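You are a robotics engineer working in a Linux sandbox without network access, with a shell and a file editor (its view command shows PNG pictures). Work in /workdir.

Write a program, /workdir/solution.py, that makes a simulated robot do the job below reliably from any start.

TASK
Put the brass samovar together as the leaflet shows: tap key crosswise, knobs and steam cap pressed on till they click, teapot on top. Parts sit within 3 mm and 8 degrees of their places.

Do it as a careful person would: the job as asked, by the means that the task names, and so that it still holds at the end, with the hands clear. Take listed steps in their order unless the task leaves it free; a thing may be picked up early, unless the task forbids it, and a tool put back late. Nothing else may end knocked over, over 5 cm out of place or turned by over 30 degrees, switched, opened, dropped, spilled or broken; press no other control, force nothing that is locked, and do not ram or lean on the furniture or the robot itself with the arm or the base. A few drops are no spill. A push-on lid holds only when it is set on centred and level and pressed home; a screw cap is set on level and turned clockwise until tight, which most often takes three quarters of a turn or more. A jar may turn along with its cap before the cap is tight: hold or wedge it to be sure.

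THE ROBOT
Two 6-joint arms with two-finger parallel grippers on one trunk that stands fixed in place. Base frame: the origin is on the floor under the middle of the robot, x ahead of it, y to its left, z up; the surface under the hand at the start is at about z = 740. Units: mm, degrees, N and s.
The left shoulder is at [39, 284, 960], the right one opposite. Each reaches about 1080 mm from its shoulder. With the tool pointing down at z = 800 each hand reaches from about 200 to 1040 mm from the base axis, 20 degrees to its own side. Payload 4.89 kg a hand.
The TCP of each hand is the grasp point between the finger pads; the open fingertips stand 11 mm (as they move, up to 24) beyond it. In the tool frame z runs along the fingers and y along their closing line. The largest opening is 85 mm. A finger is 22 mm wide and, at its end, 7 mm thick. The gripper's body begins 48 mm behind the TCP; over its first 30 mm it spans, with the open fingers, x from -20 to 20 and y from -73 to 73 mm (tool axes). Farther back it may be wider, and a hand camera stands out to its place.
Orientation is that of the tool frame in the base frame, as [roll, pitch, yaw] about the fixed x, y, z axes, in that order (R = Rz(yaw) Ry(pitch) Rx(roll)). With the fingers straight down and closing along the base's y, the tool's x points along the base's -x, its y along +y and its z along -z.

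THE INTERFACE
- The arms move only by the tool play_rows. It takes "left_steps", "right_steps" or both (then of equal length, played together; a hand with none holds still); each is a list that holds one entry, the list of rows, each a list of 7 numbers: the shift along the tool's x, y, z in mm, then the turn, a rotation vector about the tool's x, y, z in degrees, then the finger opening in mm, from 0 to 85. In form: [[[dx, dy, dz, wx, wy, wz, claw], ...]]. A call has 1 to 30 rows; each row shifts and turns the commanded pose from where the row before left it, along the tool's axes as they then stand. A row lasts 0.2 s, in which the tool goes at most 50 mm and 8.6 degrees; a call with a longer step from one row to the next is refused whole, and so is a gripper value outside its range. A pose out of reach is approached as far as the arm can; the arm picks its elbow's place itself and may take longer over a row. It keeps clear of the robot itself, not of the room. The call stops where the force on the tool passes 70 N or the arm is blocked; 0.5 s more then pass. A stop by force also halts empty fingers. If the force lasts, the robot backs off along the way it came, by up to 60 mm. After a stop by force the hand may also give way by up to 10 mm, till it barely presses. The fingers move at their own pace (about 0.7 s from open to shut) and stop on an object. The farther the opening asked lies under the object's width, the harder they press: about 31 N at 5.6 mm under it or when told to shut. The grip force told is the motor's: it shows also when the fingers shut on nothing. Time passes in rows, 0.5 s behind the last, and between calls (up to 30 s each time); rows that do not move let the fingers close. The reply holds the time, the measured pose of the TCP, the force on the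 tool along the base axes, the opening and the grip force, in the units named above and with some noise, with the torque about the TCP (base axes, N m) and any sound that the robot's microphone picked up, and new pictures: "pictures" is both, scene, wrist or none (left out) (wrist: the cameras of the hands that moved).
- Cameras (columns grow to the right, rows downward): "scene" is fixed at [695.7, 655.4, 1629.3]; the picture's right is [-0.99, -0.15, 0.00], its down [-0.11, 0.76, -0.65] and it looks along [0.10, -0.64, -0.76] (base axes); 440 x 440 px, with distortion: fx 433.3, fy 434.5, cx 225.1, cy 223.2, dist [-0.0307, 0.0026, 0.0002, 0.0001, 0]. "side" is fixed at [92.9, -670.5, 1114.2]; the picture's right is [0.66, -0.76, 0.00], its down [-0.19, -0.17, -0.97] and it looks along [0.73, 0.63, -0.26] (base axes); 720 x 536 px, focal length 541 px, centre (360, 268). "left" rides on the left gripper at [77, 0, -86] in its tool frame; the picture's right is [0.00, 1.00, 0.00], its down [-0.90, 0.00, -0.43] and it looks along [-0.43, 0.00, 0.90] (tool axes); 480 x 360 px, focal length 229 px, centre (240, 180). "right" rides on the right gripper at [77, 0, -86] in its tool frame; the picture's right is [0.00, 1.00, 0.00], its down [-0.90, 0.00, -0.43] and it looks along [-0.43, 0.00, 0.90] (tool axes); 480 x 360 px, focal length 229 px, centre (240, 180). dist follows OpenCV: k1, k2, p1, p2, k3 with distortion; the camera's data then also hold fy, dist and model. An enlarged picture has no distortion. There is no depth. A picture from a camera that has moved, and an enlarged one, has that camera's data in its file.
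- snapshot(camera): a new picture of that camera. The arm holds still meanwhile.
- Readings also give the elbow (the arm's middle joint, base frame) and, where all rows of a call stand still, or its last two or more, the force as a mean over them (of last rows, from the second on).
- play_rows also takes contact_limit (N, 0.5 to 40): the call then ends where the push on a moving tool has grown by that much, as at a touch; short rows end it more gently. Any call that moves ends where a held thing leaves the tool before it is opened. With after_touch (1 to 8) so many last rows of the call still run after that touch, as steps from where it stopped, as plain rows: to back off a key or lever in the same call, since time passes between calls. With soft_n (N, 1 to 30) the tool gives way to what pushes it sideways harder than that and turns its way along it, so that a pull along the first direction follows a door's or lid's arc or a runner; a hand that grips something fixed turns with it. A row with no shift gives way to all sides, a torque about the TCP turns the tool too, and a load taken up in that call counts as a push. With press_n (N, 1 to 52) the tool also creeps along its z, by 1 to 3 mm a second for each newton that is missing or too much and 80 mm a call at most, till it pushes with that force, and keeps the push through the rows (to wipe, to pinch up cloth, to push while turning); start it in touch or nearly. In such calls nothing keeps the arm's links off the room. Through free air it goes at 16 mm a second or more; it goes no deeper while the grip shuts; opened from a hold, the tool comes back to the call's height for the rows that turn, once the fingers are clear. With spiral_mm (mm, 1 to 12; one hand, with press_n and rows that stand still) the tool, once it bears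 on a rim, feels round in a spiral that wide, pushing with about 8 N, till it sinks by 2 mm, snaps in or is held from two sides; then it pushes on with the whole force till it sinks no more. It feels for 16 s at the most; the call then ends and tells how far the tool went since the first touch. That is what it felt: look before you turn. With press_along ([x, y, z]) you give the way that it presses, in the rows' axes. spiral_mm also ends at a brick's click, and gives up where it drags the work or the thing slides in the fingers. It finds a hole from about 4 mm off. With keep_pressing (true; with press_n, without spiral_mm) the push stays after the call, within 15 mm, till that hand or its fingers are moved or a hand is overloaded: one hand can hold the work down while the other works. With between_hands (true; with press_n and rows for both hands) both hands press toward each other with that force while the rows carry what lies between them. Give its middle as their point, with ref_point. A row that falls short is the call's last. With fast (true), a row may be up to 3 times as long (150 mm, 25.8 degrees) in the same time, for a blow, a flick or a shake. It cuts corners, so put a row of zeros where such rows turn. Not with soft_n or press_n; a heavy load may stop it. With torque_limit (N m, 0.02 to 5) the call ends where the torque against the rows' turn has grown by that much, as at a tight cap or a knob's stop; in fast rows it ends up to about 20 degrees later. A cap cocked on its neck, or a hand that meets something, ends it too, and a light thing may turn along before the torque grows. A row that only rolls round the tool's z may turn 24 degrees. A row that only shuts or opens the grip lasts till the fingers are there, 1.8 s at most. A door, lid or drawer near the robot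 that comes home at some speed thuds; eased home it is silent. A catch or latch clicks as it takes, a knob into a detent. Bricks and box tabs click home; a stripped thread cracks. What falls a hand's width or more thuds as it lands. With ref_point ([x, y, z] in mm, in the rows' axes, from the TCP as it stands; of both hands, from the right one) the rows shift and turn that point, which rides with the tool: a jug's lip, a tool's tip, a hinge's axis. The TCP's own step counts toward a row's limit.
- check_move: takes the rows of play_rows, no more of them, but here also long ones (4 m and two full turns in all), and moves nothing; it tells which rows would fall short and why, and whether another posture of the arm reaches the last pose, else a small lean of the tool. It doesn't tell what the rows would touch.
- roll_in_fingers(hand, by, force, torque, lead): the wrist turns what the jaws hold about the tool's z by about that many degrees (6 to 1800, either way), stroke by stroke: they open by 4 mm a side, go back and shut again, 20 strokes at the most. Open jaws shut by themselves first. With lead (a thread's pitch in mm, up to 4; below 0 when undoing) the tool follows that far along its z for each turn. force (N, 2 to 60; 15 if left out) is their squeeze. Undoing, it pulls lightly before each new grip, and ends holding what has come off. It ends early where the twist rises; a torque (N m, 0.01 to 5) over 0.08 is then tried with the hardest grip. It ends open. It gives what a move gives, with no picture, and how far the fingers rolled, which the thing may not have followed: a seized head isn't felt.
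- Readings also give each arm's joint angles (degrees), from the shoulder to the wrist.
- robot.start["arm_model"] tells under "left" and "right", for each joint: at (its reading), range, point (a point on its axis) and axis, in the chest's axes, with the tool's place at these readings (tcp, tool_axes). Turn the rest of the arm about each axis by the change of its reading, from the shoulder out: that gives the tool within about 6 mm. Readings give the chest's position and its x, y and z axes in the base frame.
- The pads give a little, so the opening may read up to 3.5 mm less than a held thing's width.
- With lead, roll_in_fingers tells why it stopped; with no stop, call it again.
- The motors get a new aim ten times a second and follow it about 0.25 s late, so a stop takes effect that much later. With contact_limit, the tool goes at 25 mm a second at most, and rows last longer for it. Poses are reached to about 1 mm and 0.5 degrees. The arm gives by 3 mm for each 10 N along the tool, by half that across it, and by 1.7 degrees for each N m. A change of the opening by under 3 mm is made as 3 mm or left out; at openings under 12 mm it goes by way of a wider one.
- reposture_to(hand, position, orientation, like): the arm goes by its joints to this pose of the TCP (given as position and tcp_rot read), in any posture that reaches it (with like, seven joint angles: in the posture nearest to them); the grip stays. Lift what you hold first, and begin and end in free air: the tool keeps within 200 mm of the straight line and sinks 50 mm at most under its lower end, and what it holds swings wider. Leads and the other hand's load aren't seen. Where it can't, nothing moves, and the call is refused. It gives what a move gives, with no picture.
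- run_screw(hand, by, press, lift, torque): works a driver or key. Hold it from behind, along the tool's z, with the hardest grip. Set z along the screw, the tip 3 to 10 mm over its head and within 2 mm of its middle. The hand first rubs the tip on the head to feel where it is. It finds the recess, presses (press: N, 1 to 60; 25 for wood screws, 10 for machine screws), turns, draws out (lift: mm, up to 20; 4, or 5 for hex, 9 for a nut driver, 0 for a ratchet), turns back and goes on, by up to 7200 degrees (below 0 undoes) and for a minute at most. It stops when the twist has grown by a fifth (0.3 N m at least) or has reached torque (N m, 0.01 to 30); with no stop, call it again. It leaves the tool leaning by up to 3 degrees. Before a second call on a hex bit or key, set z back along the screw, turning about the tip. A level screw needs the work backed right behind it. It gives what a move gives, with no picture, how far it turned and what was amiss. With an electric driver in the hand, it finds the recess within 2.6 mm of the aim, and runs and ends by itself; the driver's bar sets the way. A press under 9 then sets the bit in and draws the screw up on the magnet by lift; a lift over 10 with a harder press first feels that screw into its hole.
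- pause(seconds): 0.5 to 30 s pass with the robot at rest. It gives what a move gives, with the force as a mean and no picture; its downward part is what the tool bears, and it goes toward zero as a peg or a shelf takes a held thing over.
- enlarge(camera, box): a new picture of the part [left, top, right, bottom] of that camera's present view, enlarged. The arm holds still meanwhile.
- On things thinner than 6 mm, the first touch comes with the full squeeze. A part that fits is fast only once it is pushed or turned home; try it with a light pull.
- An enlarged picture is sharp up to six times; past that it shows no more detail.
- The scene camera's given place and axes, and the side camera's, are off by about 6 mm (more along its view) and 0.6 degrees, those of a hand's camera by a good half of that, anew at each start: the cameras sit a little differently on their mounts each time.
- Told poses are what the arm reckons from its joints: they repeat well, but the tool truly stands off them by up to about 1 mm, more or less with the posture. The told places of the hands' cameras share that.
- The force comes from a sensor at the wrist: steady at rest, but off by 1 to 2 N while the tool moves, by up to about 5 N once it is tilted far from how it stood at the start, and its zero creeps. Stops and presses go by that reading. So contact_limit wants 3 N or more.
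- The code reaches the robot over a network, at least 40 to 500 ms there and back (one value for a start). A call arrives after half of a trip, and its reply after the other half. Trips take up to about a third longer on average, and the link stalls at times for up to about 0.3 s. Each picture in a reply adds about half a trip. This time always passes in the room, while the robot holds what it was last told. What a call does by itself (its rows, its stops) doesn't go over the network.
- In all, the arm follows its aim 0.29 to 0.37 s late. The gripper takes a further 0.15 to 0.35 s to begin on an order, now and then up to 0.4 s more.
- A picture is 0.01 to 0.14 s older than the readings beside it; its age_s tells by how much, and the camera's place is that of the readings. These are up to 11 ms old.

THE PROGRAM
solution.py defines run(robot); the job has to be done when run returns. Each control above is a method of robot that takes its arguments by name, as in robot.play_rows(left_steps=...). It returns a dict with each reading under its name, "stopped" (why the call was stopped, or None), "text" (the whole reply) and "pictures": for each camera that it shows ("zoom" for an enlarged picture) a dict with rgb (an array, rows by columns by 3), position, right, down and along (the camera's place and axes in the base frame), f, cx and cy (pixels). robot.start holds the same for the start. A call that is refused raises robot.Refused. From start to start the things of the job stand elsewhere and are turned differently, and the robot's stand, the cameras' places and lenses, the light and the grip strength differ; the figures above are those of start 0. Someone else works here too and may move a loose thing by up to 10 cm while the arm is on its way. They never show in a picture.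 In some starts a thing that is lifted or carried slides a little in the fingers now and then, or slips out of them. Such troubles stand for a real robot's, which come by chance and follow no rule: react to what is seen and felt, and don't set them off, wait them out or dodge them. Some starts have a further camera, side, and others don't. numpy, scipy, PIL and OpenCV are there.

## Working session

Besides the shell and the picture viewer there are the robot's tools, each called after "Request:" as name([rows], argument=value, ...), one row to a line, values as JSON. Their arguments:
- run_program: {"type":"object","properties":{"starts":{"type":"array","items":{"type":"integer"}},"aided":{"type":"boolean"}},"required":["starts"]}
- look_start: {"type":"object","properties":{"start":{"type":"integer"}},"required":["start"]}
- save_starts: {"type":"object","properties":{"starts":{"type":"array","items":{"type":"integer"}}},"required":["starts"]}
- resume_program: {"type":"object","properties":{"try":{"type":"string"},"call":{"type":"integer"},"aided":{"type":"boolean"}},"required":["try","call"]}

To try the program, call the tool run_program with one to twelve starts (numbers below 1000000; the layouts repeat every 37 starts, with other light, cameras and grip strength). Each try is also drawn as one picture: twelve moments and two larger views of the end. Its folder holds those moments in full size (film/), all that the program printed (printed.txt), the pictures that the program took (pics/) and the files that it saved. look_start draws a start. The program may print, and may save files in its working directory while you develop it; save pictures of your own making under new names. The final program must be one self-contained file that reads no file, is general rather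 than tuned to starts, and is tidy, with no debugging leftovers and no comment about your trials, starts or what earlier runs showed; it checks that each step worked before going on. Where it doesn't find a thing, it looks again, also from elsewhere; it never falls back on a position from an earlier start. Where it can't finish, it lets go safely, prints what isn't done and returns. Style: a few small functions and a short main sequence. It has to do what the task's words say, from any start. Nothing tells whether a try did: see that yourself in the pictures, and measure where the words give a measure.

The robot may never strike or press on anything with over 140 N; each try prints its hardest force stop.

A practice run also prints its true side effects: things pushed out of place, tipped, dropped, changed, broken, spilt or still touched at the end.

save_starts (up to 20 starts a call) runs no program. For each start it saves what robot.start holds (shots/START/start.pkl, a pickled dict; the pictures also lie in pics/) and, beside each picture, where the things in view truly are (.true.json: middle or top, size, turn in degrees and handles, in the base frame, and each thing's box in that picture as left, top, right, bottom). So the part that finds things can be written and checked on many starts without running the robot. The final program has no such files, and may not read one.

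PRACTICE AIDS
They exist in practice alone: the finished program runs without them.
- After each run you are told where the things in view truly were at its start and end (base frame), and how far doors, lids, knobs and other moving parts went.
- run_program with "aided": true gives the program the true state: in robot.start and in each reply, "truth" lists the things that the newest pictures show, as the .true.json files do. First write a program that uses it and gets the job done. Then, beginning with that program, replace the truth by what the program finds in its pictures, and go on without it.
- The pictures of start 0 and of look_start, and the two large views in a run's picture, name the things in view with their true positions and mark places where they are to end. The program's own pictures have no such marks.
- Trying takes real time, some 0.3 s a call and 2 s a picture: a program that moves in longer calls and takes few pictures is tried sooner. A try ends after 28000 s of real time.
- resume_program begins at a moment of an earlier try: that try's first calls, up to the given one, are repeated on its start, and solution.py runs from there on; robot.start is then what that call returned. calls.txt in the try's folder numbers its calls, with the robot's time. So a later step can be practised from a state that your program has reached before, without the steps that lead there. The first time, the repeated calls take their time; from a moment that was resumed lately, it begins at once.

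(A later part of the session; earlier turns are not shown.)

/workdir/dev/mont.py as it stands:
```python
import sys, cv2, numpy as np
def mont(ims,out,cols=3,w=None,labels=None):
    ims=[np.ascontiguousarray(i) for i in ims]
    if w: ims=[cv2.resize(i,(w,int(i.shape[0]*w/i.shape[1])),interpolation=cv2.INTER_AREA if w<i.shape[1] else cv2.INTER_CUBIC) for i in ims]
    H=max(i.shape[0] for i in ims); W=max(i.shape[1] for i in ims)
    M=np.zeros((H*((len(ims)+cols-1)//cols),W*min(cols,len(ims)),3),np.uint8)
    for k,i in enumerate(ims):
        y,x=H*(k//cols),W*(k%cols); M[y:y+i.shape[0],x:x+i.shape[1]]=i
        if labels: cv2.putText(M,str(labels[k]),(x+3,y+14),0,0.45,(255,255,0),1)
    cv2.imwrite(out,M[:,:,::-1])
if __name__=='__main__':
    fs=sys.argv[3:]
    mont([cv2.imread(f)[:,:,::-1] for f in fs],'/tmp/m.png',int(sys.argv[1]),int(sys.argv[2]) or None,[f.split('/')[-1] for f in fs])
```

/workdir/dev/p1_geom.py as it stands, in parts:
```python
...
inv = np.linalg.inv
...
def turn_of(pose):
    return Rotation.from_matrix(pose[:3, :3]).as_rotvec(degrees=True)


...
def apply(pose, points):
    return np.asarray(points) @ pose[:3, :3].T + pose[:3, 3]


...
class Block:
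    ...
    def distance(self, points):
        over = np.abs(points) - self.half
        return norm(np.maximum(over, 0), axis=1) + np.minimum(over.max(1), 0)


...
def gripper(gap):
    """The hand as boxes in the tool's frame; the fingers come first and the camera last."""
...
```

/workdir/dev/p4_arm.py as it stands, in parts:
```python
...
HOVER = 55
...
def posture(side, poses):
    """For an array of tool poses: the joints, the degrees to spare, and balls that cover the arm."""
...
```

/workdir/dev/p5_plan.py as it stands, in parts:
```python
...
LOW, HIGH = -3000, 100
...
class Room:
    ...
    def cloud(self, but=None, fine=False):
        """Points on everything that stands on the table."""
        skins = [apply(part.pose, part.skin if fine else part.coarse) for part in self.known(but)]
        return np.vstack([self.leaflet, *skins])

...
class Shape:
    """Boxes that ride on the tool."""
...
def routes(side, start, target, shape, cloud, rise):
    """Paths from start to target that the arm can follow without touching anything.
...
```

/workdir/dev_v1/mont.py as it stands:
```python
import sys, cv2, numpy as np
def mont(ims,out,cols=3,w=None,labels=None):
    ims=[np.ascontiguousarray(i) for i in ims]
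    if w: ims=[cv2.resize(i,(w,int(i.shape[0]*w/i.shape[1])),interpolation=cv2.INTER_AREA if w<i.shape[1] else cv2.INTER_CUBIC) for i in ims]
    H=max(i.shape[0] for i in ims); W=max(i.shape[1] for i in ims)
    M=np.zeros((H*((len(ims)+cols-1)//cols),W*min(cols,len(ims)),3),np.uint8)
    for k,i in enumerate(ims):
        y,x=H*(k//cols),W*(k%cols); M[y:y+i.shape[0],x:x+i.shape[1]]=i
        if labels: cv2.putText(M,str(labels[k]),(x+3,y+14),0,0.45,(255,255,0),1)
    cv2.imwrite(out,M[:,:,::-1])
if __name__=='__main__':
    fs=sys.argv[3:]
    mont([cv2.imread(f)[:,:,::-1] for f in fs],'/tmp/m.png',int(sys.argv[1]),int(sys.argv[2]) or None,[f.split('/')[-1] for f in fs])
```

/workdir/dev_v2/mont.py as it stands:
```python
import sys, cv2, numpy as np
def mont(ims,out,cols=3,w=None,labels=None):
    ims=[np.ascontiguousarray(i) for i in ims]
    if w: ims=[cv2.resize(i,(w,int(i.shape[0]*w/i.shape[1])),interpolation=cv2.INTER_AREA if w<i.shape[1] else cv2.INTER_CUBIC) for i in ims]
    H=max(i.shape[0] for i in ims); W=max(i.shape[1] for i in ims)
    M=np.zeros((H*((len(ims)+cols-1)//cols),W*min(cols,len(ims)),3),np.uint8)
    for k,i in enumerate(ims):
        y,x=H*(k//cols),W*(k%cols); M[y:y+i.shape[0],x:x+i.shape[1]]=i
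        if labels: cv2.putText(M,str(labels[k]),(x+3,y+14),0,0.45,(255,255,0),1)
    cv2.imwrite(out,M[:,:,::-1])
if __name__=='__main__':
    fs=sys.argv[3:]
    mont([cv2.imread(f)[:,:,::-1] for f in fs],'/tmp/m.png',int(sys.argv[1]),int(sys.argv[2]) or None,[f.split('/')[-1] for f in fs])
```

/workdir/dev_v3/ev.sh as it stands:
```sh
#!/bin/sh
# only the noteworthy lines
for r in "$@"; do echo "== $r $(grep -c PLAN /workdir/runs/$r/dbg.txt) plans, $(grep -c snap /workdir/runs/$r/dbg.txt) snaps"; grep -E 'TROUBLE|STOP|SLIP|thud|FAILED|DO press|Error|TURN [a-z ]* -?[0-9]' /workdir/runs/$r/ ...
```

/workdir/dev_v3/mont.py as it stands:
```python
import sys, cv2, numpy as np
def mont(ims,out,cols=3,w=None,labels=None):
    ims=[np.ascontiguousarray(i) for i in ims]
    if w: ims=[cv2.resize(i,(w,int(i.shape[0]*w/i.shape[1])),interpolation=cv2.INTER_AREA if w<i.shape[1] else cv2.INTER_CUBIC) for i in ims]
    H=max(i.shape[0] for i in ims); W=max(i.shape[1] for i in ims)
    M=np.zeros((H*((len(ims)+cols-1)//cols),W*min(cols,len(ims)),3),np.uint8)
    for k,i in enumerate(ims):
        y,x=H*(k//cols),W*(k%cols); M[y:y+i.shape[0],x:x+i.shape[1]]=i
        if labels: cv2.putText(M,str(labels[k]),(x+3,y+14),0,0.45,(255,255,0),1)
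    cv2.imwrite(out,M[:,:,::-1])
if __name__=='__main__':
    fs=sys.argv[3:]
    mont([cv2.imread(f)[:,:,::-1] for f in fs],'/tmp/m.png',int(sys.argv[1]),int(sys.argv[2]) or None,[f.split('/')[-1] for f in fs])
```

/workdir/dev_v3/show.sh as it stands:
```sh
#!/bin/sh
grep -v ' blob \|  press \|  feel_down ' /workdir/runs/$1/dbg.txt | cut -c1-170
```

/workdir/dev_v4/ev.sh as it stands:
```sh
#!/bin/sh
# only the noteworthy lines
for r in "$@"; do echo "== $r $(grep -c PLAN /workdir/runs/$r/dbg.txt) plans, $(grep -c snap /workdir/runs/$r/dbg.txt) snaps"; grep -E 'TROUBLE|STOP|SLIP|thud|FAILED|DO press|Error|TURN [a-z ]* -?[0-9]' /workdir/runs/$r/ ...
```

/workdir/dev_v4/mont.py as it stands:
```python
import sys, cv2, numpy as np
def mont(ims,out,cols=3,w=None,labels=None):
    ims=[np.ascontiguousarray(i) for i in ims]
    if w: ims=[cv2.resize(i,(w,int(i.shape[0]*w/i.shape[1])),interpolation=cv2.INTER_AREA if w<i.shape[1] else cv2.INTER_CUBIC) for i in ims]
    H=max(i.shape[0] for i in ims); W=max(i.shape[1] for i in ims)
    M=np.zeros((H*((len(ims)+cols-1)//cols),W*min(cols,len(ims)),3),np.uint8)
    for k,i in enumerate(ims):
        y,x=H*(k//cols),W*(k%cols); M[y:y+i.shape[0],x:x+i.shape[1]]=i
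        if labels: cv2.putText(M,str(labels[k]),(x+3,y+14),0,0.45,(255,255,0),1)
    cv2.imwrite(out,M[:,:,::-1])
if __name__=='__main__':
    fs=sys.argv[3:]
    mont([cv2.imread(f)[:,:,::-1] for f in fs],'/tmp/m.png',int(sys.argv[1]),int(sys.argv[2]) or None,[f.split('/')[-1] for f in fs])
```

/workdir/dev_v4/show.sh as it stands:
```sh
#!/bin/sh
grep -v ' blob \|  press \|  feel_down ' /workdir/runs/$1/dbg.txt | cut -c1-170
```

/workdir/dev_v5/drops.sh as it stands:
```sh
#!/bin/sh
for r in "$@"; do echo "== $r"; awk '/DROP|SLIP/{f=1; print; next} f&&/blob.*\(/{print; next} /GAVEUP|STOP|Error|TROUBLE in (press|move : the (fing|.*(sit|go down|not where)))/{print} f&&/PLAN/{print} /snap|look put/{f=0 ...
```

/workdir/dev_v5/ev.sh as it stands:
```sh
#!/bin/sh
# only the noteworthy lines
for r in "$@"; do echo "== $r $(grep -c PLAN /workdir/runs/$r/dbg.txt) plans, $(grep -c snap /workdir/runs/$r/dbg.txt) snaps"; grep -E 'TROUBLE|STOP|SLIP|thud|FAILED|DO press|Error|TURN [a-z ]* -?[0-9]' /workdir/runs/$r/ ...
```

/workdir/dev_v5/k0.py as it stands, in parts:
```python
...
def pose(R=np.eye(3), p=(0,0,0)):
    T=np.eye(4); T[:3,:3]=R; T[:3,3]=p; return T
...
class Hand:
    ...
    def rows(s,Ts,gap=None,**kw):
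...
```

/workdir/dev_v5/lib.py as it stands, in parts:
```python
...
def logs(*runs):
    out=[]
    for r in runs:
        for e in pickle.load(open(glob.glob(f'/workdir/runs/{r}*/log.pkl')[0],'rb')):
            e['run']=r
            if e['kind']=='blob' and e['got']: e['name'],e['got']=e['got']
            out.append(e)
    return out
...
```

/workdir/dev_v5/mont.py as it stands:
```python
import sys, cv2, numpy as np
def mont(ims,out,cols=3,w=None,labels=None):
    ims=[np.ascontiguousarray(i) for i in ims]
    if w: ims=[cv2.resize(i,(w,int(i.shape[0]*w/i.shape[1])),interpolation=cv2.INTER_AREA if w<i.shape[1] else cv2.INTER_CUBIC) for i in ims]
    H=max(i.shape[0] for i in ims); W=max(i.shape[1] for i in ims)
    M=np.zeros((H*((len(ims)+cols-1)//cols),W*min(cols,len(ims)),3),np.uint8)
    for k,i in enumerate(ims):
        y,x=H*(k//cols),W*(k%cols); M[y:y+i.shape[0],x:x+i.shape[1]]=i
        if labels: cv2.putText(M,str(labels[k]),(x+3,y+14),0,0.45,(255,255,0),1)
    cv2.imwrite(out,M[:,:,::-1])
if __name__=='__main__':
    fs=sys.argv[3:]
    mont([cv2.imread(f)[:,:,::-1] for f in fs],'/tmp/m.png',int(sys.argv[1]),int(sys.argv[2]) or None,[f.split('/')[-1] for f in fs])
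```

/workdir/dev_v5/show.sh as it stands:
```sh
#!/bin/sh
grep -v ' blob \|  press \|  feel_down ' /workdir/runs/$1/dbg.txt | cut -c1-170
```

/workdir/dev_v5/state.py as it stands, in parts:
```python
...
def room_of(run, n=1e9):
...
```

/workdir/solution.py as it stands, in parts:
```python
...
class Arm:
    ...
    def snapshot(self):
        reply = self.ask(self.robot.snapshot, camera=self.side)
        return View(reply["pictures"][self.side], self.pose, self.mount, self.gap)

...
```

```bash
cd /workdir/dev && ./ev.sh $(cd ../runs; ls -d 035_*) | grep -v TURN; grep -h CAL ../runs/035_*/dbg.txt | awk '{print $5,$6}' | tr '\n' ';'; echo; ./show.sh 035_start223 | sed -n '/PLAN steam cap/,$p' | cut -c1-200; grep blob ../runs/035_start223/dbg.txt | tail -5
```

```text
== 035_start198 24 plans, 3 snaps
  447 #167 DO press_home
  612 #227 DO press_home
  709 #264     SLIP at [ 869.6 -442.5  844.2]  in row 3 (right hand): the he []
  714 #267 TROUBLE in move : the part slipped out of the right hand
  744 #278     SLIP at [ 808.9 -423.4  847.2]  in row 5 (right hand): the he []
  749 #281 TROUBLE in move : the part slipped out of the right hand
  794 #291     SLIP at [ 847.4 -444.   843.7]  in row 4 (right hand): the he []
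  800 #294 TROUBLE in move : the part slipped out of the right hand
  832 #305     SLIP at [ 798.7 -155.8  993.8]  in row 19 (right hand): the h ['heard: thud']
  838 #308 TROUBLE in move : the part slipped out of the right hand
  900 #327   look table teapot sup 0.30 0.27 0.32 0.25 0.34 0.29 0.31 0.33 0.32 0.31 0.29 0.23 0.31 0.32 0.26 0.32 0.33 0.30 0.29 0.36 0.29 0.33 0.27 
  900 #327 TROUBLE in move : the teapot is not where it should be
  953 #336   look table teapot sup 0.24 0.23 0.28 0.29 0.22 0.23 0.19 0.27 0.16 0.24 0.25 0.28 0.26 0.21 0.23 0.29 0.22 0.22 0.20 0.27 0.19 0.27 0.26 
  953 #336 TROUBLE in move : the teapot is not where it should be
 1074 #363     SLIP at [ 817.8  109.9 1075.6]  in row 17 (left hand): the he ['heard: thud, thud']
 1079 #366 TROUBLE in move : the part slipped out of the left hand
 1236 #439 TROUBLE in move : the teapot lid does not go down into its place
== 035_start199 15 plans, 3 snaps
   74 #45     SLIP at [879.3 164.8 801.9]  in row 7 (left hand): the hel []
   79 #48 TROUBLE in move : the part slipped out of the left hand
== 035_start200 22 plans, 3 snaps
  135 #67     SLIP at [801.9  98.2 794.4]  in row 17 (left hand): the he []
  141 #70 TROUBLE in move : the part slipped out of the left hand
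  191 #87   look table urn sup 0.17 0.18 0.18 d [-4.5 -1.3 -0.1] [ 0.  -0.  -3.3] at [869.9 293.8 739.9] FAILED
  191 #87 TROUBLE in move : the urn is not where it should be
  272 #99   look hand  urn sup 0.27 0.41 0.30 d [1.2 0.1 1.8] [ 3.4 -6.3 -0.3] at [902.2 285.2 757.7] FAILED
  285 #104 TROUBLE in move : the urn is not where it should be
  290 #108 TROUBLE in move : no hand can bring the urn to its place
  441 #125     SLIP at [971.2 348.8 944.6]  in row 5 (left hand): the hel []
  446 #128 TROUBLE in move : the part slipped out of the left hand
  452 #132 TROUBLE in move : no hand can bring the urn to its place
 1089 #311     SLIP at [ 755.  -420.5  795.9]  in row 4 (right hand): the he []
 1095 #314 TROUBLE in move : the part slipped out of the right hand
== 035_start201 14 plans, 3 snaps
  463 #191     SLIP at [ 733.4 -147.7  806.1]  in row 10 (left hand): the he []
  468 #194 TROUBLE in move : the part slipped out of the left hand
  494 #205     SLIP at [ 700.2 -203.   796.2]  in row 4 (left hand): the hel []
  500 #208 TROUBLE in move : the part slipped out of the left hand
== 035_start202 12 plans, 3 snaps
  488 #201 DO press_home
== 035_start203 15 plans, 3 snaps
  378 #147   look table steam cap sup 0.16 0.16 0.15 0.09 0.13 0.16 0.10 0.09 0.14 0.07 0.08 0.06 0.07 0.20 0.22 d [-3.   1.6 -0. ] [-0.   0.   0.1] a
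  378 #147 TROUBLE in move : the steam cap is not where it should be
  527 #197   look table crown sup 0.02 0.03 0.03 d [5.5 0.5 0.2] [-0.  0. -0.] at [ 785.6 -351.1  740.2] FAILED
  527 #197 TROUBLE in move : the crown is not where it should be
== 035_start204 19 plans, 3 snaps
   77 #54     SLIP at [721.1  28.2 797.6]  in row 4 (left hand): the hel []
   82 #57 TROUBLE in move : the part slipped out of the left hand
  688 #276     SLIP at [ 861.4 -240.8  873.3]  in row 14 (right hand): the h []
  693 #279 TROUBLE in move : the part slipped out of the right hand
== 035_start222 13 plans, 3 snaps
  574 #219 DO press_home
== 035_start223 16 plans, 2 snaps
   57 #48   look table grate sup 0.01 0.01 0.01 d [ 5.3 -0.8  0.2] [ 0. -0.  0.] at [765.1 -10.5 740.1] FAILED
   57 #48 TROUBLE in move : the grate is not where it should be
  359 #152   look table left knob sup 0.08 0.08 0.02 0.08 0.15 0.09 0.14 0.09 0.04 0.06 0.08 0.05 0.05 0.10 0.07 0.11 0.11 0.12 0.13 0.08 0.07 0.07 0.
  359 #152 TROUBLE in move : the left knob is not where it should be
  521 #208   look table steam cap sup 0.11 0.10 0.08 0.09 0.14 0.22 0.07 0.09 0.07 0.05 0.15 0.09 0.10 0.09 0.11 d [ 5.3  3.1 -0.2] [0.2 0.1 1.1] at [
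  521 #208 TROUBLE in move : the steam cap is not where it should be
  567 #219     SLIP at [ 778.7 -290.6  833.8]  in row 24 (right hand): the h []
  572 #222 TROUBLE in move : the part slipped out of the right hand
  659 #245     SLIP at [ 732.6 -218.7  796.5]  in row 30 (right hand): the h []
  664 #248 TROUBLE in move : the part slipped out of the right hand
  672 #253 TROUBLE in move : the steam cap lies under something
  672 #253 TROUBLE in pull : no hand can get at the steam cap
== 035_start224 13 plans, 3 snaps
0.77 10;0.82 10;0.80 10;0.80 10;0.82 10;0.79 10;0.82 10;0.82 10;0.81 10;0.79 10;0.78 10;0.76 10;0.79 10;0.81 10;0.80 10;0.82 10;0.80 10;0.77 10;0.85 10;0.84 10;
  455 #193 PLAN steam cap right w 16.9 ('rest', array([ 746.6, -231.2,  748.4]), 0) az72 tilt0 q6 -58 sp56 -> az30 tilt0 q6 -114 sp59 31.6s
  479 #196   look table steam cap sup 0.81 0.81 0.81 0.32 0.18 0.26 0.20 0.15 0.26 0.15 0.16 0.81 0.66 0.17 0.31 d [-1.5  0.8 -0.3] [ 0.1 -0.  -1.3] at [ 749.5 -161.7  74
  487 #198     lower z 768.5 to go [ 0.3  0.9 -0.4] F [ 0.2 -0.9  0.9] gap 30.4  
  495 #202   look hand  steam cap sup 0.86 0.86 0.86 d [-0.2 -0.5  0.2] [ 1.2  0.2 -0.3] at [ 746.6 -231.5  766.9] 
  500 #204     lower z 768.5 to go [ 0.4  0.5 -8.4] F [ 0.1 -0.8  1. ] gap 16.7 touch 
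  504 #206 PLAN steam cap right w 16.9 ('rest', array([ 740. , -219.8,  740. ]), 1) az-60 tilt60 q6 -102 sp14 -> az-40 tilt30 q6 51 sp49 21.9s
  521 #208   look table steam cap sup 0.11 0.10 0.08 0.09 0.14 0.22 0.07 0.09 0.07 0.05 0.15 0.09 0.10 0.09 0.11 d [ 5.3  3.1 -0.2] [0.2 0.1 1.1] at [ 752.  -228.   748.2
  521 #208 TROUBLE in move : the steam cap is not where it should be
  530 #210 SCAN right [ 650.9 -339.9 1110.7] missing 1
  530 #212 PLAN steam cap right w 16.9 ('rest', array([ 740. , -219.8,  740. ]), 1) az-61 tilt60 q6 -101 sp13 -> az-40 tilt30 q6 51 sp49 19.2s
  548 #214   look table steam cap sup 0.63 0.63 0.63 0.20 0.26 0.22 0.18 0.25 0.10 0.24 0.44 0.22 0.19 0.64 0.23 d [ 1.8 -1.4  0. ] [-0.3 -0.2  0.6] at [ 754.7 -227.9  74
  558 #216     lower z 766.0 to go [-0.7 -0.3 -0.6] F [ 0.1 -2.2  0.6] gap 31.3  
  567 #219     SLIP at [ 778.7 -290.6  833.8]  in row 24 (right hand): the h []
  567 #219 DO put_back
  572 #222 TROUBLE in move : the part slipped out of the right hand
  576 #223 SCAN right [ 649.5 -340.  1109.6] missing 1
  576 #225 PLAN steam cap right w 16.9 ('rest', array([ 746.6, -231.2,  748.4]), 0) az17 tilt0 q6 -20 sp60 -> az30 tilt0 q6 65 sp61 16.0s
  594 #227   look table steam cap sup 0.77 0.77 0.77 0.40 0.77 0.15 0.12 0.20 0.13 0.14 0.17 0.17 0.15 0.14 0.15 d [ 1.3 -0.3 -0.3] [ 0.1 -0.2  1.7] at [ 778.6 -296.   74
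  602 #229     lower z 768.3 to go [-0.4  0.  -0.3] F [ 0.  -1.   0.4] gap 31.6  
  610 #233   look hand  steam cap sup 0.77 0.77 0.77 d [-0.3 -0.1 -0.5] [ 0.2  0.1 -0.3] at [ 747.4 -231.4  766.6] 
  615 #235     lower z 767.8 to go [-0.2 -0.3 -7.4] F [ 0.1 -0.7  1. ] gap 16.7 touch 
  619 #237 PLAN steam cap right w 16.9 ('rest', array([ 740. , -219.8,  740. ]), 1) az-60 tilt60 q6 -102 sp14 -> az-40 tilt30 q6 51 sp49 13.6s
  640 #240   look table steam cap sup 0.68 0.67 0.58 0.14 0.23 0.18 0.20 0.11 0.14 0.09 0.26 0.10 0.14 0.68 0.16 d [ 1.7  1.9 -0.7] [-0.6 -0.3 -0.4] at [ 748.4 -229.3  74
  648 #242     lower z 765.6 to go [ 0.3 -0.  -1.1] F [ 0.7 -2.2  0.8] gap 30.7  
  659 #245     SLIP at [ 732.6 -218.7  796.5]  in row 30 (right hand): the h []
  659 #245 DO put_back
  664 #248 TROUBLE in move : the part slipped out of the right hand
  668 #249 SCAN right [ 649.3 -340.2 1110.1] missing 1
  672 #251 SCAN right [ 649.6  -89.8 1109.4] missing 1
  672 #253 TROUBLE in move : the steam cap lies under something
  672 #253 DO pull
  672 #253 TROUBLE in pull : no hand can get at the steam cap
  684 #255 END
   62 #51   blob [815.   47.9] ('grate', '[823.   48.6 754.6]', 'tilt 0 yaw -90')  0.66 1s
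  364 #155   blob [781.  128.3] ('left knob', '[781.5 129.2 750.8]', 'tilt 90 yaw -90')  0.66 1s
  530 #212   blob [ 746.5 -220.5] ('steam cap', '[ 746.5 -215.2  748.4]', 'tilt 90 yaw -151')  0.81 1s
  576 #225   blob [ 771.  -298.3] ('steam cap', '[ 765.  -300.1  748.3]', 'tilt 90 yaw -71')  0.56 0s
  672 #253   blob [ 731.8 -297.5] ('steam cap', '[ 735.  -301.4  748.4]', 'tilt 90 yaw 48')  0.48 2s
```

```bash
cd /workdir/dev && grep -v '  press \|  feel_down ' ../runs/035_start200/dbg.txt | sed -n '/PLAN urn/,/PLAN tap key/p' | sed 's/; the commanded.*//; s/array(//; s/ q6 *[-0-9]*//g; s/sup \(.... .... ....\)[ 0-9.]* d/sup \1 d/; s/  */ /g' | cut -c1-150 | head -70
```

```text
 145 #73 PLAN urn left w 44.8 ('rest', [874.4, 295.1, 740. ]), 1) az-23 tilt60 sp16 -> az10 tilt60 sp55 3.6s
 157 #75 look table urn sup 0.85 0.85 0.85 d [-1.6 0.3 0.6] [-0. -0. -0.8] at [1093.9 101.2 741.2] 
 157 #75 TURN urn None
 166 #77 lower z 901.4 to go [ 0.6 -0.8 -0.4] F [ 2. 2.5 -2.1] gap 59.2 
 175 #81 look hand urn sup 0.80 0.80 0.80 d [ 0.4 -0.2 -0.5] [-0.6 0. -0.3] at [873.4 295. 757.8] 
 181 #83 lower z 901.4 to go [-0. -0.7 -8.9] F [ 0.4 4.3 -6.3] gap 45.6 touch 
 185 #85 PLAN urn left w 44.8 SEAT az-90 tilt30 sp45 -> az-30 tilt30 sp40 0.3s
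 191 #87 look table urn sup 0.17 0.18 0.18 d [-4.5 -1.3 -0.1] [ 0. -0. -3.3] at [869.9 293.8 739.9] FAILED
 191 #87 TROUBLE in move : the urn is not where it should be
 197 #88 SCAN left [ 650. 341.7 1110.4] missing 1
 197 #90 blob [988.8 219.5] ('urn', '[897.1 260.4 805.3]', 'tilt 52 yaw -160') 0.58 46s
 197 #91 look table urn sup 0.69 0.69 0.69 d [-0.6 0.1 0.5] [-0. 0. -0.] at [874.4 185.9 763. ] 
 197 #91 look table urn sup 0.69 0.69 0.69 d [-0.2 0. 0.2] [-0. -0. -0.] at [874.2 185.9 763.2] 
 197 #91 PLAN urn left w 44.8 ('rest', [885.6, 295.1, 740. ]), 1) az40 tilt8 sp30 -> az-10 tilt60 sp54 8.2s
 249 #93 look table urn sup 0.81 0.81 0.81 d [-1.4 0.4 0.8] [-0.1 0.1 0.3] at [872.8 186.3 764. ] 
 249 #93 look table urn sup 0.81 0.81 0.81 d [-0.2 -0.1 0.4] [-0. 0.1 0. ] at [872.6 186.2 764.4] 
 263 #95 lower z 871.3 to go [ 0.1 0.6 -0.9] F [ 0.1 0.3 -0.2] gap 59.2 
 272 #99 look hand urn sup 0.27 0.41 0.30 d [1.2 0.1 1.8] [ 3.4 -6.3 -0.3] at [902.2 285.2 757.7] FAILED
 272 #99 DO put_back
 281 #102 lower z 906.4 to go [ -0.6 0.1 -166.4] F [-1.2 0.6 -3.8] gap 44.8 touch 
 285 #104 TROUBLE in move : the urn is not where it should be
 290 #105 SCAN left [ 651.2 341.1 1111.2] missing 1
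 290 #107 blob [1035.5 283.2] ('urn', '[939.3 314.2 805.9]', 'tilt 52 yaw -154') 0.59 57s
 290 #108 look table urn sup 0.72 0.72 0.72 d [-0. -0.1 0.1] [-0. -0.1 -0. ] at [925.4 237.4 763.3] 
 290 #108 look table urn sup 0.72 0.72 0.72 d [-0. 0. 0.] [ 0. -0. -0.] at [925.4 237.4 763.3] 
 290 #108 TROUBLE in move : no hand can bring the urn to its place
 290 #108 DO pull
 290 #108 PLAN pull urn left w 65 [916.9 286.6 918. ] -> [786.9 286.6 921. ] az0 tilt0 sp27
 353 #110 lower z 918.1 to go [ 0.4 0.4 -0.1] F [-0.5 -0.7 0.6] gap 65.3 
 357 #112 lower z 934.3 to go [-130.7 3.4 -13.3] F [-1.1 -0.5 1.7] gap 0.0 touch 
 369 #115 SCAN left [ 651.3 341.1 1109.9] missing 1
 369 #117 blob [999.1 292.9] ('urn', '[921.9 328.4 807.2]', 'tilt 52 yaw -154') 0.53 38s
 369 #118 look table urn sup 0.70 0.70 0.70 d [-0.1 -0.3 0.5] [-1.4 -1.9 -1.5] at [903.8 253.1 763.7] 
 369 #118 look table urn sup 0.70 0.70 0.70 d [ 0.4 -0. -0.3] [-0. -0. -0.] at [904.2 253.1 763.4] 
 369 #118 PLAN urn left w 44.8 ('rest', [905.6, 315.1, 740. ]), 1) az43 tilt8 sp22 -> az-10 tilt60 sp56 8.2s
 420 #120 look table urn sup 0.80 0.80 0.80 d [-1.1 -0.3 0.9] [-0.1 0.1 0.1] at [903.1 252.8 764.3] 
 420 #120 look table urn sup 0.79 0.79 0.79 d [-0.2 -0.1 0.3] [-0. 0.1 0. ] at [902.9 252.6 764.7] 
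 435 #122 lower z 868.0 to go [-1.6 -0.7 0.3] F [-1.3 -0.3 0.1] gap 59.2 
 441 #125 SLIP at [971.2 348.8 944.6] in row 5 (left hand): the hel []
 441 #125 DO put_back
 446 #128 TROUBLE in move : the part slipped out of the left hand
 452 #129 SCAN left [ 649.9 340.4 1111. ] missing 1
 452 #131 blob [1010.3 327.8] ('urn', '[950.8 361.5 804.9]', 'tilt 52 yaw -170') 0.54 45s
 452 #132 look table urn sup 0.67 0.67 0.67 d [-0.3 -0.2 0.3] [-0.1 -0.1 -0.1] at [921.4 288.3 764. ] 
 452 #132 TURN urn 4
 452 #132 look table urn sup 0.70 0.70 0.70 d [ 0.2 0.2 -0.3] [0.4 0.3 0.3] at [921.6 288.6 763.7] 
 452 #132 TROUBLE in move : no hand can bring the urn to its place
 452 #132 DO pull
 452 #132 PLAN pull urn left w 65 [923.1 338.5 918.6] -> [810.5 273.5 921.6] az0 tilt0 sp27
 512 #134 lower z 918.7 to go [ 0.7 0.2 -0.1] F [0. 0. 0.4] gap 65.3 
 516 #136 lower z 934.4 to go [-110.6 -58.6 -12.8] F [-0.5 -1.4 3.6] gap 0.0 touch 
 525 #139 SCAN left [ 650. 339.4 1110.8] missing 1
 525 #141 blob [1001. 344.5] ('urn', '[938.5 371.4 808.6]', 'tilt 52 yaw -173') 0.51 35s
 525 #142 look table urn sup 0.68 0.68 0.68 d [ 2.1 -0.1 -1.2] [ 0. -0.1 0.2] at [902.9 303.3 764.6] 
 525 #142 look table urn sup 0.69 0.69 0.69 d [ 0.4 -0. -0.4] [-0. 0. -0.] at [903.3 303.3 764.2] 
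 525 #142 PLAN urn left w 44.8 ('rest', [915.1, 345.6, 740. ]), 1) az27 tilt8 sp16 -> az-40 tilt60 sp28 6.7s
 580 #144 look table urn sup 0.85 0.85 0.85 d [-1.2 -0. 0.3] [-0.2 0.5 0.1] at [902.1 303.3 764.5] 
 580 #144 look table urn sup 0.85 0.85 0.85 d [-0. -0. 0.] [-0. 0. 0.] at [902.1 303.2 764.5] 
 595 #146 lower z 874.9 to go [-0.2 0.6 -0.5] F [-0.9 0.1 0.3] gap 59.2 
 611 #151 look hand urn sup 0.46 0.69 0.80 d [-0.1 0.1 4.6] [-4.6 11.9 3.1] at [940.1 322.3 759.9] 
 616 #153 lower z 904.3 to go [-0.2 1.3 -9.3] F [ 2.1 1.3 -5.5] gap 44.8 touch 
 627 #159 PLAN urn left w 44.8 ('rest', [940. , 388.7, 740. ]), 1) az70 tilt10 sp38 -> az-50 tilt10 sp37 3.8s
 641 #162 look table urn sup 0.81 0.81 0.81 d [-1.6 2. 0.9] [-0. 0. -0.3] at [913.6 347.6 740.9] 
 641 #162 look table urn sup 0.81 0.81 0.81 d [0. 0. 0.1] [-0. 0. -0.] at [913.6 347.7 741. ] 
 651 #164 lower z 904.1 to go [ 0.4 -0.8 -0.1] F [-1.1 0.5 0.3] gap 59.5 
 665 #169 look hand urn sup 0.77 0.77 0.77 d [ 0. -0.1 -0.2] [-0.3 -0.1 -0.2] at [939.2 389.2 757.8] 
 671 #171 lower z 904.1 to go [-0. -1.3 -8.6] F [ 1.6 0.1 -5.5] gap 44.8 touch 
 675 #173 PLAN urn left w 44.8 SEAT az40 tilt30 sp54 -> az-50 tilt30 sp38 0.2s
 680 #175 look table urn sup 0.81 0.81 0.81 d [ 0.8 -0.3 1.1] [-0. -0. 0.1] at [940.8 388.5 741.1] 
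 680 #175 look table urn sup 0.81 0.81 0.81 d [-0. -0. 0.1] [-0. -0. 0.] at [940.8 388.4 741.2] 
```

```bash
cd /workdir/dev && sed -n '80,90p' ../runs/035_start200/calls.txt | cut -c1-200; grep -n '#8[3-7] ' ../runs/035_start200/dbg.txt | cut -c1-200; grep -B1 -A12 'PLAN tap key' ../runs/035_start200/dbg.txt | head -30| cut -c1-150; python mont.py 3 480 ../runs/035_start200/f{075,081,087,090,091,099}.jpg
```

```text
80 175.3 s play_rows
81 175.6 s enlarge
82 177.7 s play_rows
83 180.8 s play_rows
84 182.6 s play_rows
85 184.7 s play_rows
86 191.0 s play_rows
87 191.3 s enlarge
88 196.8 s play_rows
89 197.1 s snapshot
90 197.6 s enlarge
62:  181 #83     lower z 901.4 to go [-0.  -0.7 -8.9] F [ 0.4  4.3 -6.3] gap 45.6 touch 
63:  185 #85 PLAN urn left w 44.8 SEAT az-90 tilt30 q6 -101 sp45 -> az-30 tilt30 q6 -5 sp40 0.3s
64:  191 #87   look table urn sup 0.17 0.18 0.18 d [-4.5 -1.3 -0.1] [ 0.  -0.  -3.3] at [869.9 293.8 739.9] FAILED
65:  191 #87 TROUBLE in move : the urn is not where it should be
  713 #187   TURN urn None
  713 #187 PLAN tap key left w 35 SEAT az-84 tilt10 q6 -75 sp36 -> az0 tilt10 q6 28 sp38 0.1s
  719 #189   look table tap key sup 0.76 0.76 0.75 d [-1.5  0.5  0.9] [-0.  -0.   0.3] at [891.4 109.5 740.8] 
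  728 #191     lower z 788.0 to go [ 0.9  0.7 -0.4] F [ 1.4 -0.4 -0. ] gap 49.6  
  738 #195   look hand  tap key sup 0.75 0.75 0.75 d [ 0.2 -0.5 -0.6] [-0.9  0.   0.1] at [ 780.  -102.1  859.3] 
  738 #196   look seat  urn sup 0.79 0.80 0.80 d [ 1.3 -0.2  0.6] [ 0.   0.  -0.1] at [ 872.5 -101.   781.4] 
  747 #198     lower z 868.1 to go [ 0.3  1.3 -8.9] F [ 0.   0.3 -0.2] gap 34.7 touch 
  751 #201   look put   tap key sup 0.74 0.74 0.74 d [ 0.1 -0.3  0.3] [-0.1 -0.3 -0.5] at [ 782.3 -101.6  822. ] 
  751 #201 PLAN lid right w 56.8 SEAT az-2 tilt10 q6 5 sp31 -> az90 tilt10 q6 -80 sp30 3.1s
  768 #204   look table lid sup 0.70 0.70 0.70 d [-3.   2.   0.7] [-0.  -0.   0.2] at [ 966.  -240.9  740.1] 
  768 #204   look table lid sup 0.70 0.70 0.70 d [-0.  -0.   0.1] [-0. -0. -0.] at [ 965.9 -240.9  740.1] 
  777 #206     lower z 776.2 to go [-0.   0.4  0. ] F [ 0.1  0.2 -0.1] gap 71.2  
  808 #212   look hand  lid sup 0.73 0.73 0.73 d [ 0.1 -0.   0.1] [-0.  -0.3  0.1] at [ 873.3 -101.5  959.9] 
  808 #213   look seat  urn sup 0.83 0.83 0.83 d [-1.4 -0.1  0.5] [ 0. -0.  0.] at [ 871.1 -101.   781.3] 
```

View /tmp/m.png

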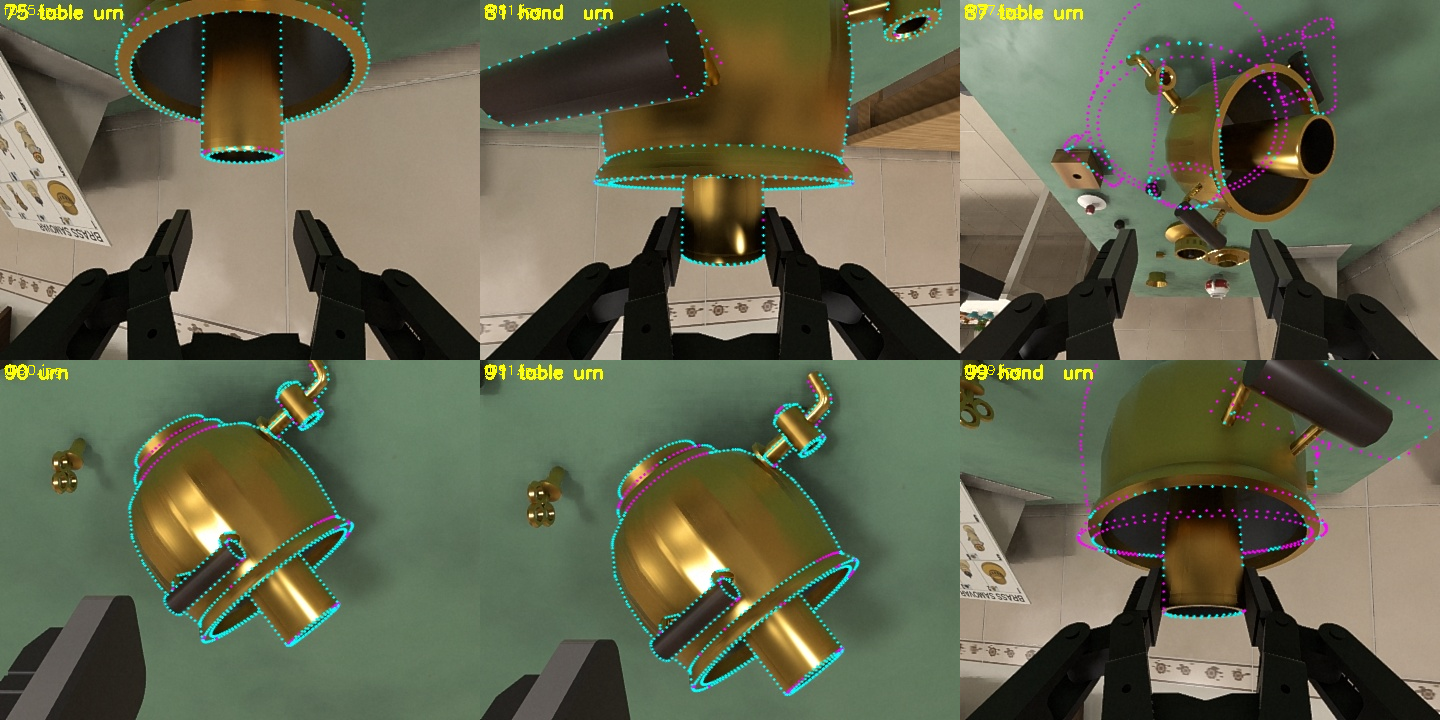

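```bash
cd /workdir/dev && cat state.py && cat > /tmp/probe.py <<'E'
def run(robot):
    def show(r):
        print(r['t'], r['left_position'], r['left_tcp_rot'], r['left_ft_force'], [(t['centre'], t['tilt'], t['yaw']) for t in r.get('truth', []) if 'urn' in t['name']])
    show(robot.snapshot(camera='scene'))
    robot.snapshot(camera='left')
    robot.pause(seconds=2)
    show(robot.snapshot(camera='scene'))
E
cp /tmp/probe.py ../solution.py
```

```text
from lib import *
from tplan import describe
def room_of(run, n=1e9):
    room=Room(); P={p.name:p for p in room.parts}
    for e in logs(run):
        if e['n']>n: break
        if e['kind']=='chart':
            room.leaflet,room.spots=e['leaflet'],e['spots']; room.inland=e.get('inland')
            if room.inland is None:
                m=np.zeros((321,164),np.uint8); c=((room.spots[:,:2]-(480,-800))/5).astype(int); m[c[:,1],c[:,0]]=1
                m=np.uint8(cv2.distanceTransform(1-m,cv2.DIST_L2,3)<16); room.inland=5*cv2.distanceTransform(m,cv2.DIST_L2,3)
            for k,p in e['others']: P[k].pose=p
            room.sort_knobs()
        elif e['kind'] in('blob',) and e['got'] is not None and len(room.spots): P[e['name']].pose=e['got']
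        elif e['kind'] in('table','put  ','seat ') and len(room.spots):
            for k,p in e['others']:
                if 'knob' not in k and e['kind']!='seat ': P[k].pose=p
            ks=[p for k,p in e['others'] if 'knob' in k]
            if len(ks)==2 and e['kind']!='seat ': P['left knob'].pose,P['right knob'].pose=ks
            P[e['name']].pose=e['got']
    return room,P
```

Request:
resume_program(try="035_start200", call=85, aided=true)

```text
start 200: the program crashed; ended at 185 s after 1 calls; force stops 0; side effects: none; picture: runs/036_start200/film.png
truly, at the start (base frame, mm): fire grate middle [712.0, -155.0, 755.0], turned -16.0 degrees; samovar urn middle [1096.0, 129.0, 824.0], turned 177.0 degrees; tap key middle [891.0, 109.0, 768.0], turned 6.0 degrees; samovar lid middle [966.0, -241.0, 753.0], turned 178.0 degrees; samovar crown middle [756.0, -420.0, 756.0], turned -79.0 degrees; small teapot middle [954.0, -431.0, 773.0], turned 108.0 degrees; small teapot lid middle [690.0, 32.0, 755.0], turned 113.0 degrees; lid knob middle [775.0, -48.0, 751.0], turned -129.0 degrees; lid knob middle [721.0, -56.0, 751.0], turned -94.0 degrees; steam cap middle [789.0, -224.0, 748.0], turned -9.0 degrees; key block middle [705.0, 130.0, 753.0], turned -90.0 degrees; samovar stand middle [870.0, -100.0, 767.0], turned -90.0 degrees
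truly, at the end (base frame, mm): fire grate middle [870.0, -100.0, 785.0], turned -19.0 degrees; samovar urn middle [860.0, 320.0, 824.0], turned -150.0 degrees; tap key middle [891.0, 109.0, 768.0], turned 6.0 degrees; samovar lid middle [966.0, -241.0, 753.0], turned 178.0 degrees; samovar crown middle [756.0, -420.0, 756.0], turned -79.0 degrees; small teapot middle [954.0, -431.0, 773.0], turned 108.0 degrees; small teapot lid middle [690.0, 32.0, 755.0], turned 113.0 degrees; lid knob middle [808.0, 73.0, 751.0], turned -133.0 degrees; lid knob middle [721.0, -56.0, 751.0], turned -94.0 degrees; steam cap middle [789.0, -224.0, 748.0], turned -9.0 degrees; key block middle [705.0, 130.0, 753.0], turned -90.0 degrees; samovar stand middle [870.0, -100.0, 767.0], turned -90.0 degrees
Traceback (most recent call last):
  File "solution.py", line 4, in run
    show(robot.snapshot(camera='scene'))
    ~~~~^^^^^^^^^^^^^^^^^^^^^^^^^^^^^^^^
  File "solution.py", line 3, in show
    print(r['t'], r['left_position'], r['left_tcp_rot'], r['left_ft_force'], [(t['centre'], t['tilt'], t['yaw']) for t in r.get('truth', []) if 'urn' in t['name']])
          ~^^^^^
KeyError: 't'
```

```bash
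cd /workdir/dev && cat > /tmp/r.py <<'E'
from state import *
room,P=room_of('035_start200',85); L=logs('035_start200')
e81=[e for e in L if e['n']==81][0]; e87=[e for e in L if e['n']==87][0]
urn=P['urn']; urn.pose=e87['pose']
for k,p in e87['others']:
    if 'knob' not in k: P[k].pose=p
start=e81['view']['tool'].copy(); start[:3,3]=(urn.pose@inv(e81['got'])@start)[:3,3]+HOVER*Z; target=e87['view']['tool']
shape=Shape(gripper(59)+gripper(58.8))
path=next(routes('left',start,target,shape,room.cloud(),HIGH))
c=apply(urn.pose,urn.skin)
for t in [start,*path]: print(t[:3,3].round(), posture('left',t)[0].round(), '%.0f'%shape.distance(t,c,99), '%.0f'%cdist(posture('left',t)[2],c).min())
steps=inv(np.array([start,*path[:-1]]))@path
print([[*np.round(s[:3,3],2).tolist(),*turn_of(s).round(2).tolist(),58.8] for s in steps],file=open('/tmp/rows.txt','w'))
E
PYTHONPATH=.:$PYTHONPATH python /tmp/r.py; cat > ../solution.py <<E
ROWS=$(cat /tmp/rows.txt)
def run(robot):
    for k in range(0,len(ROWS),3):
        r=robot.play_rows(left_steps=[ROWS[k:k+3]],pictures='both')
        print(k, r['left_position'], r['left_ft_force'], [(t['centre'], t['tilt'], t['yaw']) for t in r.get('truth', []) if 'urn' in t['name']])
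E
```

```text
[862. 293. 955.] [  3.  42.  95. 196. 101.   6.] 29 222
[862. 293. 974.] [  3.  40.  95. 194. 101.   6.] 48 234
[ 862.  293. 1006.] [  3.  37.  94. 191. 101.   6.] 79 255
[ 862.  293. 1037.] [  3.  34.  93. 187. 101.   6.] 99 279
[ 862.  293. 1056.] [  3.  33.  92. 185. 101.   6.] 99 294
[ 863.  294. 1056.] [  1.  32.  93. 184.  96.   4.] 99 297
[ 863.  294. 1056.] [ -1.  31.  93. 181.  88.  -1.] 99 305
[ 864.  294. 1056.] [ -3.  30.  93. 177.  81.  -6.] 99 312
[ 865.  295. 1056.] [ -5.  30.  92. 173.  75. -12.] 99 321
[ 866.  295. 1056.] [ -7.  30.  90. 167.  69. -18.] 99 328
[ 867.  296. 1056.] [ -8.  30.  88. 161.  64. -25.] 99 333
[ 867.  296. 1056.] [-10.  30.  85. 153.  60. -33.] 99 338
[ 868.  297. 1056.] [-10.  31.  82. 145.  57. -41.] 99 344
[ 869.  297. 1056.] [-11.  32.  78. 136.  55. -49.] 99 350
[ 870.  298. 1056.] [-11.  33.  73. 127.  53. -58.] 99 357
[ 871.  298. 1056.] [-11.  35.  68. 118.  53. -67.] 99 362
[ 871.  298. 1056.] [-11.  37.  63. 109.  54. -75.] 99 364
[ 872.  299. 1056.] [-11.  40.  56. 100.  55. -83.] 99 367
[ 873.  299. 1056.] [-10.  42.  50.  92.  57. -90.] 99 369
[ 874.  300. 1056.] [-10.  46.  43.  84.  59. -97.] 99 371
[ 874.  300. 1056.] [ -10.   48.   38.   80.   60. -101.] 99 372
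[ 874.  300. 1037.] [ -10.   47.   41.   83.   60. -101.] 99 355
[ 874.  300. 1006.] [ -10.   47.   46.   87.   60. -101.] 76 325
[874. 300. 975.] [ -10.   48.   49.   92.   60. -101.] 46 296
[874. 300. 956.] [ -10.   48.   51.   94.   60. -101.] 27 278
```

Request:
resume_program(try="035_start200", call=85, aided=true)

```text
start 200: the program ran to its end; ended at 199 s after 8 calls; force stops 0; side effects: none; picture: runs/037_start200/film.png
truly, at the start (base frame, mm): fire grate middle [712.0, -155.0, 755.0], turned -16.0 degrees; samovar urn middle [1096.0, 129.0, 824.0], turned 177.0 degrees; tap key middle [891.0, 109.0, 768.0], turned 6.0 degrees; samovar lid middle [966.0, -241.0, 753.0], turned 178.0 degrees; samovar crown middle [756.0, -420.0, 756.0], turned -79.0 degrees; small teapot middle [954.0, -431.0, 773.0], turned 108.0 degrees; small teapot lid middle [690.0, 32.0, 755.0], turned 113.0 degrees; lid knob middle [775.0, -48.0, 751.0], turned -129.0 degrees; lid knob middle [721.0, -56.0, 751.0], turned -94.0 degrees; steam cap middle [789.0, -224.0, 748.0], turned -9.0 degrees; key block middle [705.0, 130.0, 753.0], turned -90.0 degrees; samovar stand middle [870.0, -100.0, 767.0], turned -90.0 degrees
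truly, at the end (base frame, mm): fire grate middle [870.0, -100.0, 785.0], turned -19.0 degrees; samovar urn middle [879.0, 243.0, 813.0], turned -158.0 degrees; tap key middle [891.0, 109.0, 768.0], turned 6.0 degrees; samovar lid middle [966.0, -241.0, 753.0], turned 178.0 degrees; samovar crown middle [756.0, -420.0, 756.0], turned -79.0 degrees; small teapot middle [954.0, -431.0, 773.0], turned 108.0 degrees; small teapot lid middle [690.0, 32.0, 755.0], turned 113.0 degrees; lid knob middle [808.0, 73.0, 751.0], turned -133.0 degrees; lid knob middle [721.0, -56.0, 751.0], turned -94.0 degrees; steam cap middle [789.0, -224.0, 748.0], turned -9.0 degrees; key block middle [705.0, 130.0, 753.0], turned -90.0 degrees; samovar stand middle [870.0, -100.0, 767.0], turned -90.0 degrees
0 [862.1, 293.7, 1038.2] [-0.2, 3.1, -2.9] [([860.0, 320.0, 824.0], 0, -150.0)]
3 [862.6, 293.9, 1057.1] [0.6, 2.9, -3.4] [([860.0, 320.0, 824.0], 0, -150.0)]
6 [865.0, 295.0, 1057.6] [1.5, 2.8, -2.9] [([860.0, 320.0, 824.0], 0, -150.0)]
9 [867.1, 296.6, 1057.0] [3.0, 1.1, -2.0] [([860.0, 320.0, 824.0], 0, -150.0)]
12 [870.2, 297.9, 1056.5] [2.4, 0.1, -1.6] [([860.0, 320.0, 824.0], 0, -150.0)]
15 [873.0, 299.2, 1057.3] [2.9, -0.8, -0.1] [([860.0, 320.0, 824.0], 0, -150.0)]
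18 [873.9, 300.4, 1038.3] [2.3, -0.4, -0.3] [([860.0, 320.0, 824.0], 0, -150.0)]
21 [873.9, 300.3, 957.7] [2.2, -0.6, 0.2] [([863.0, 246.0, 832.0], 10, -147.0)]
```

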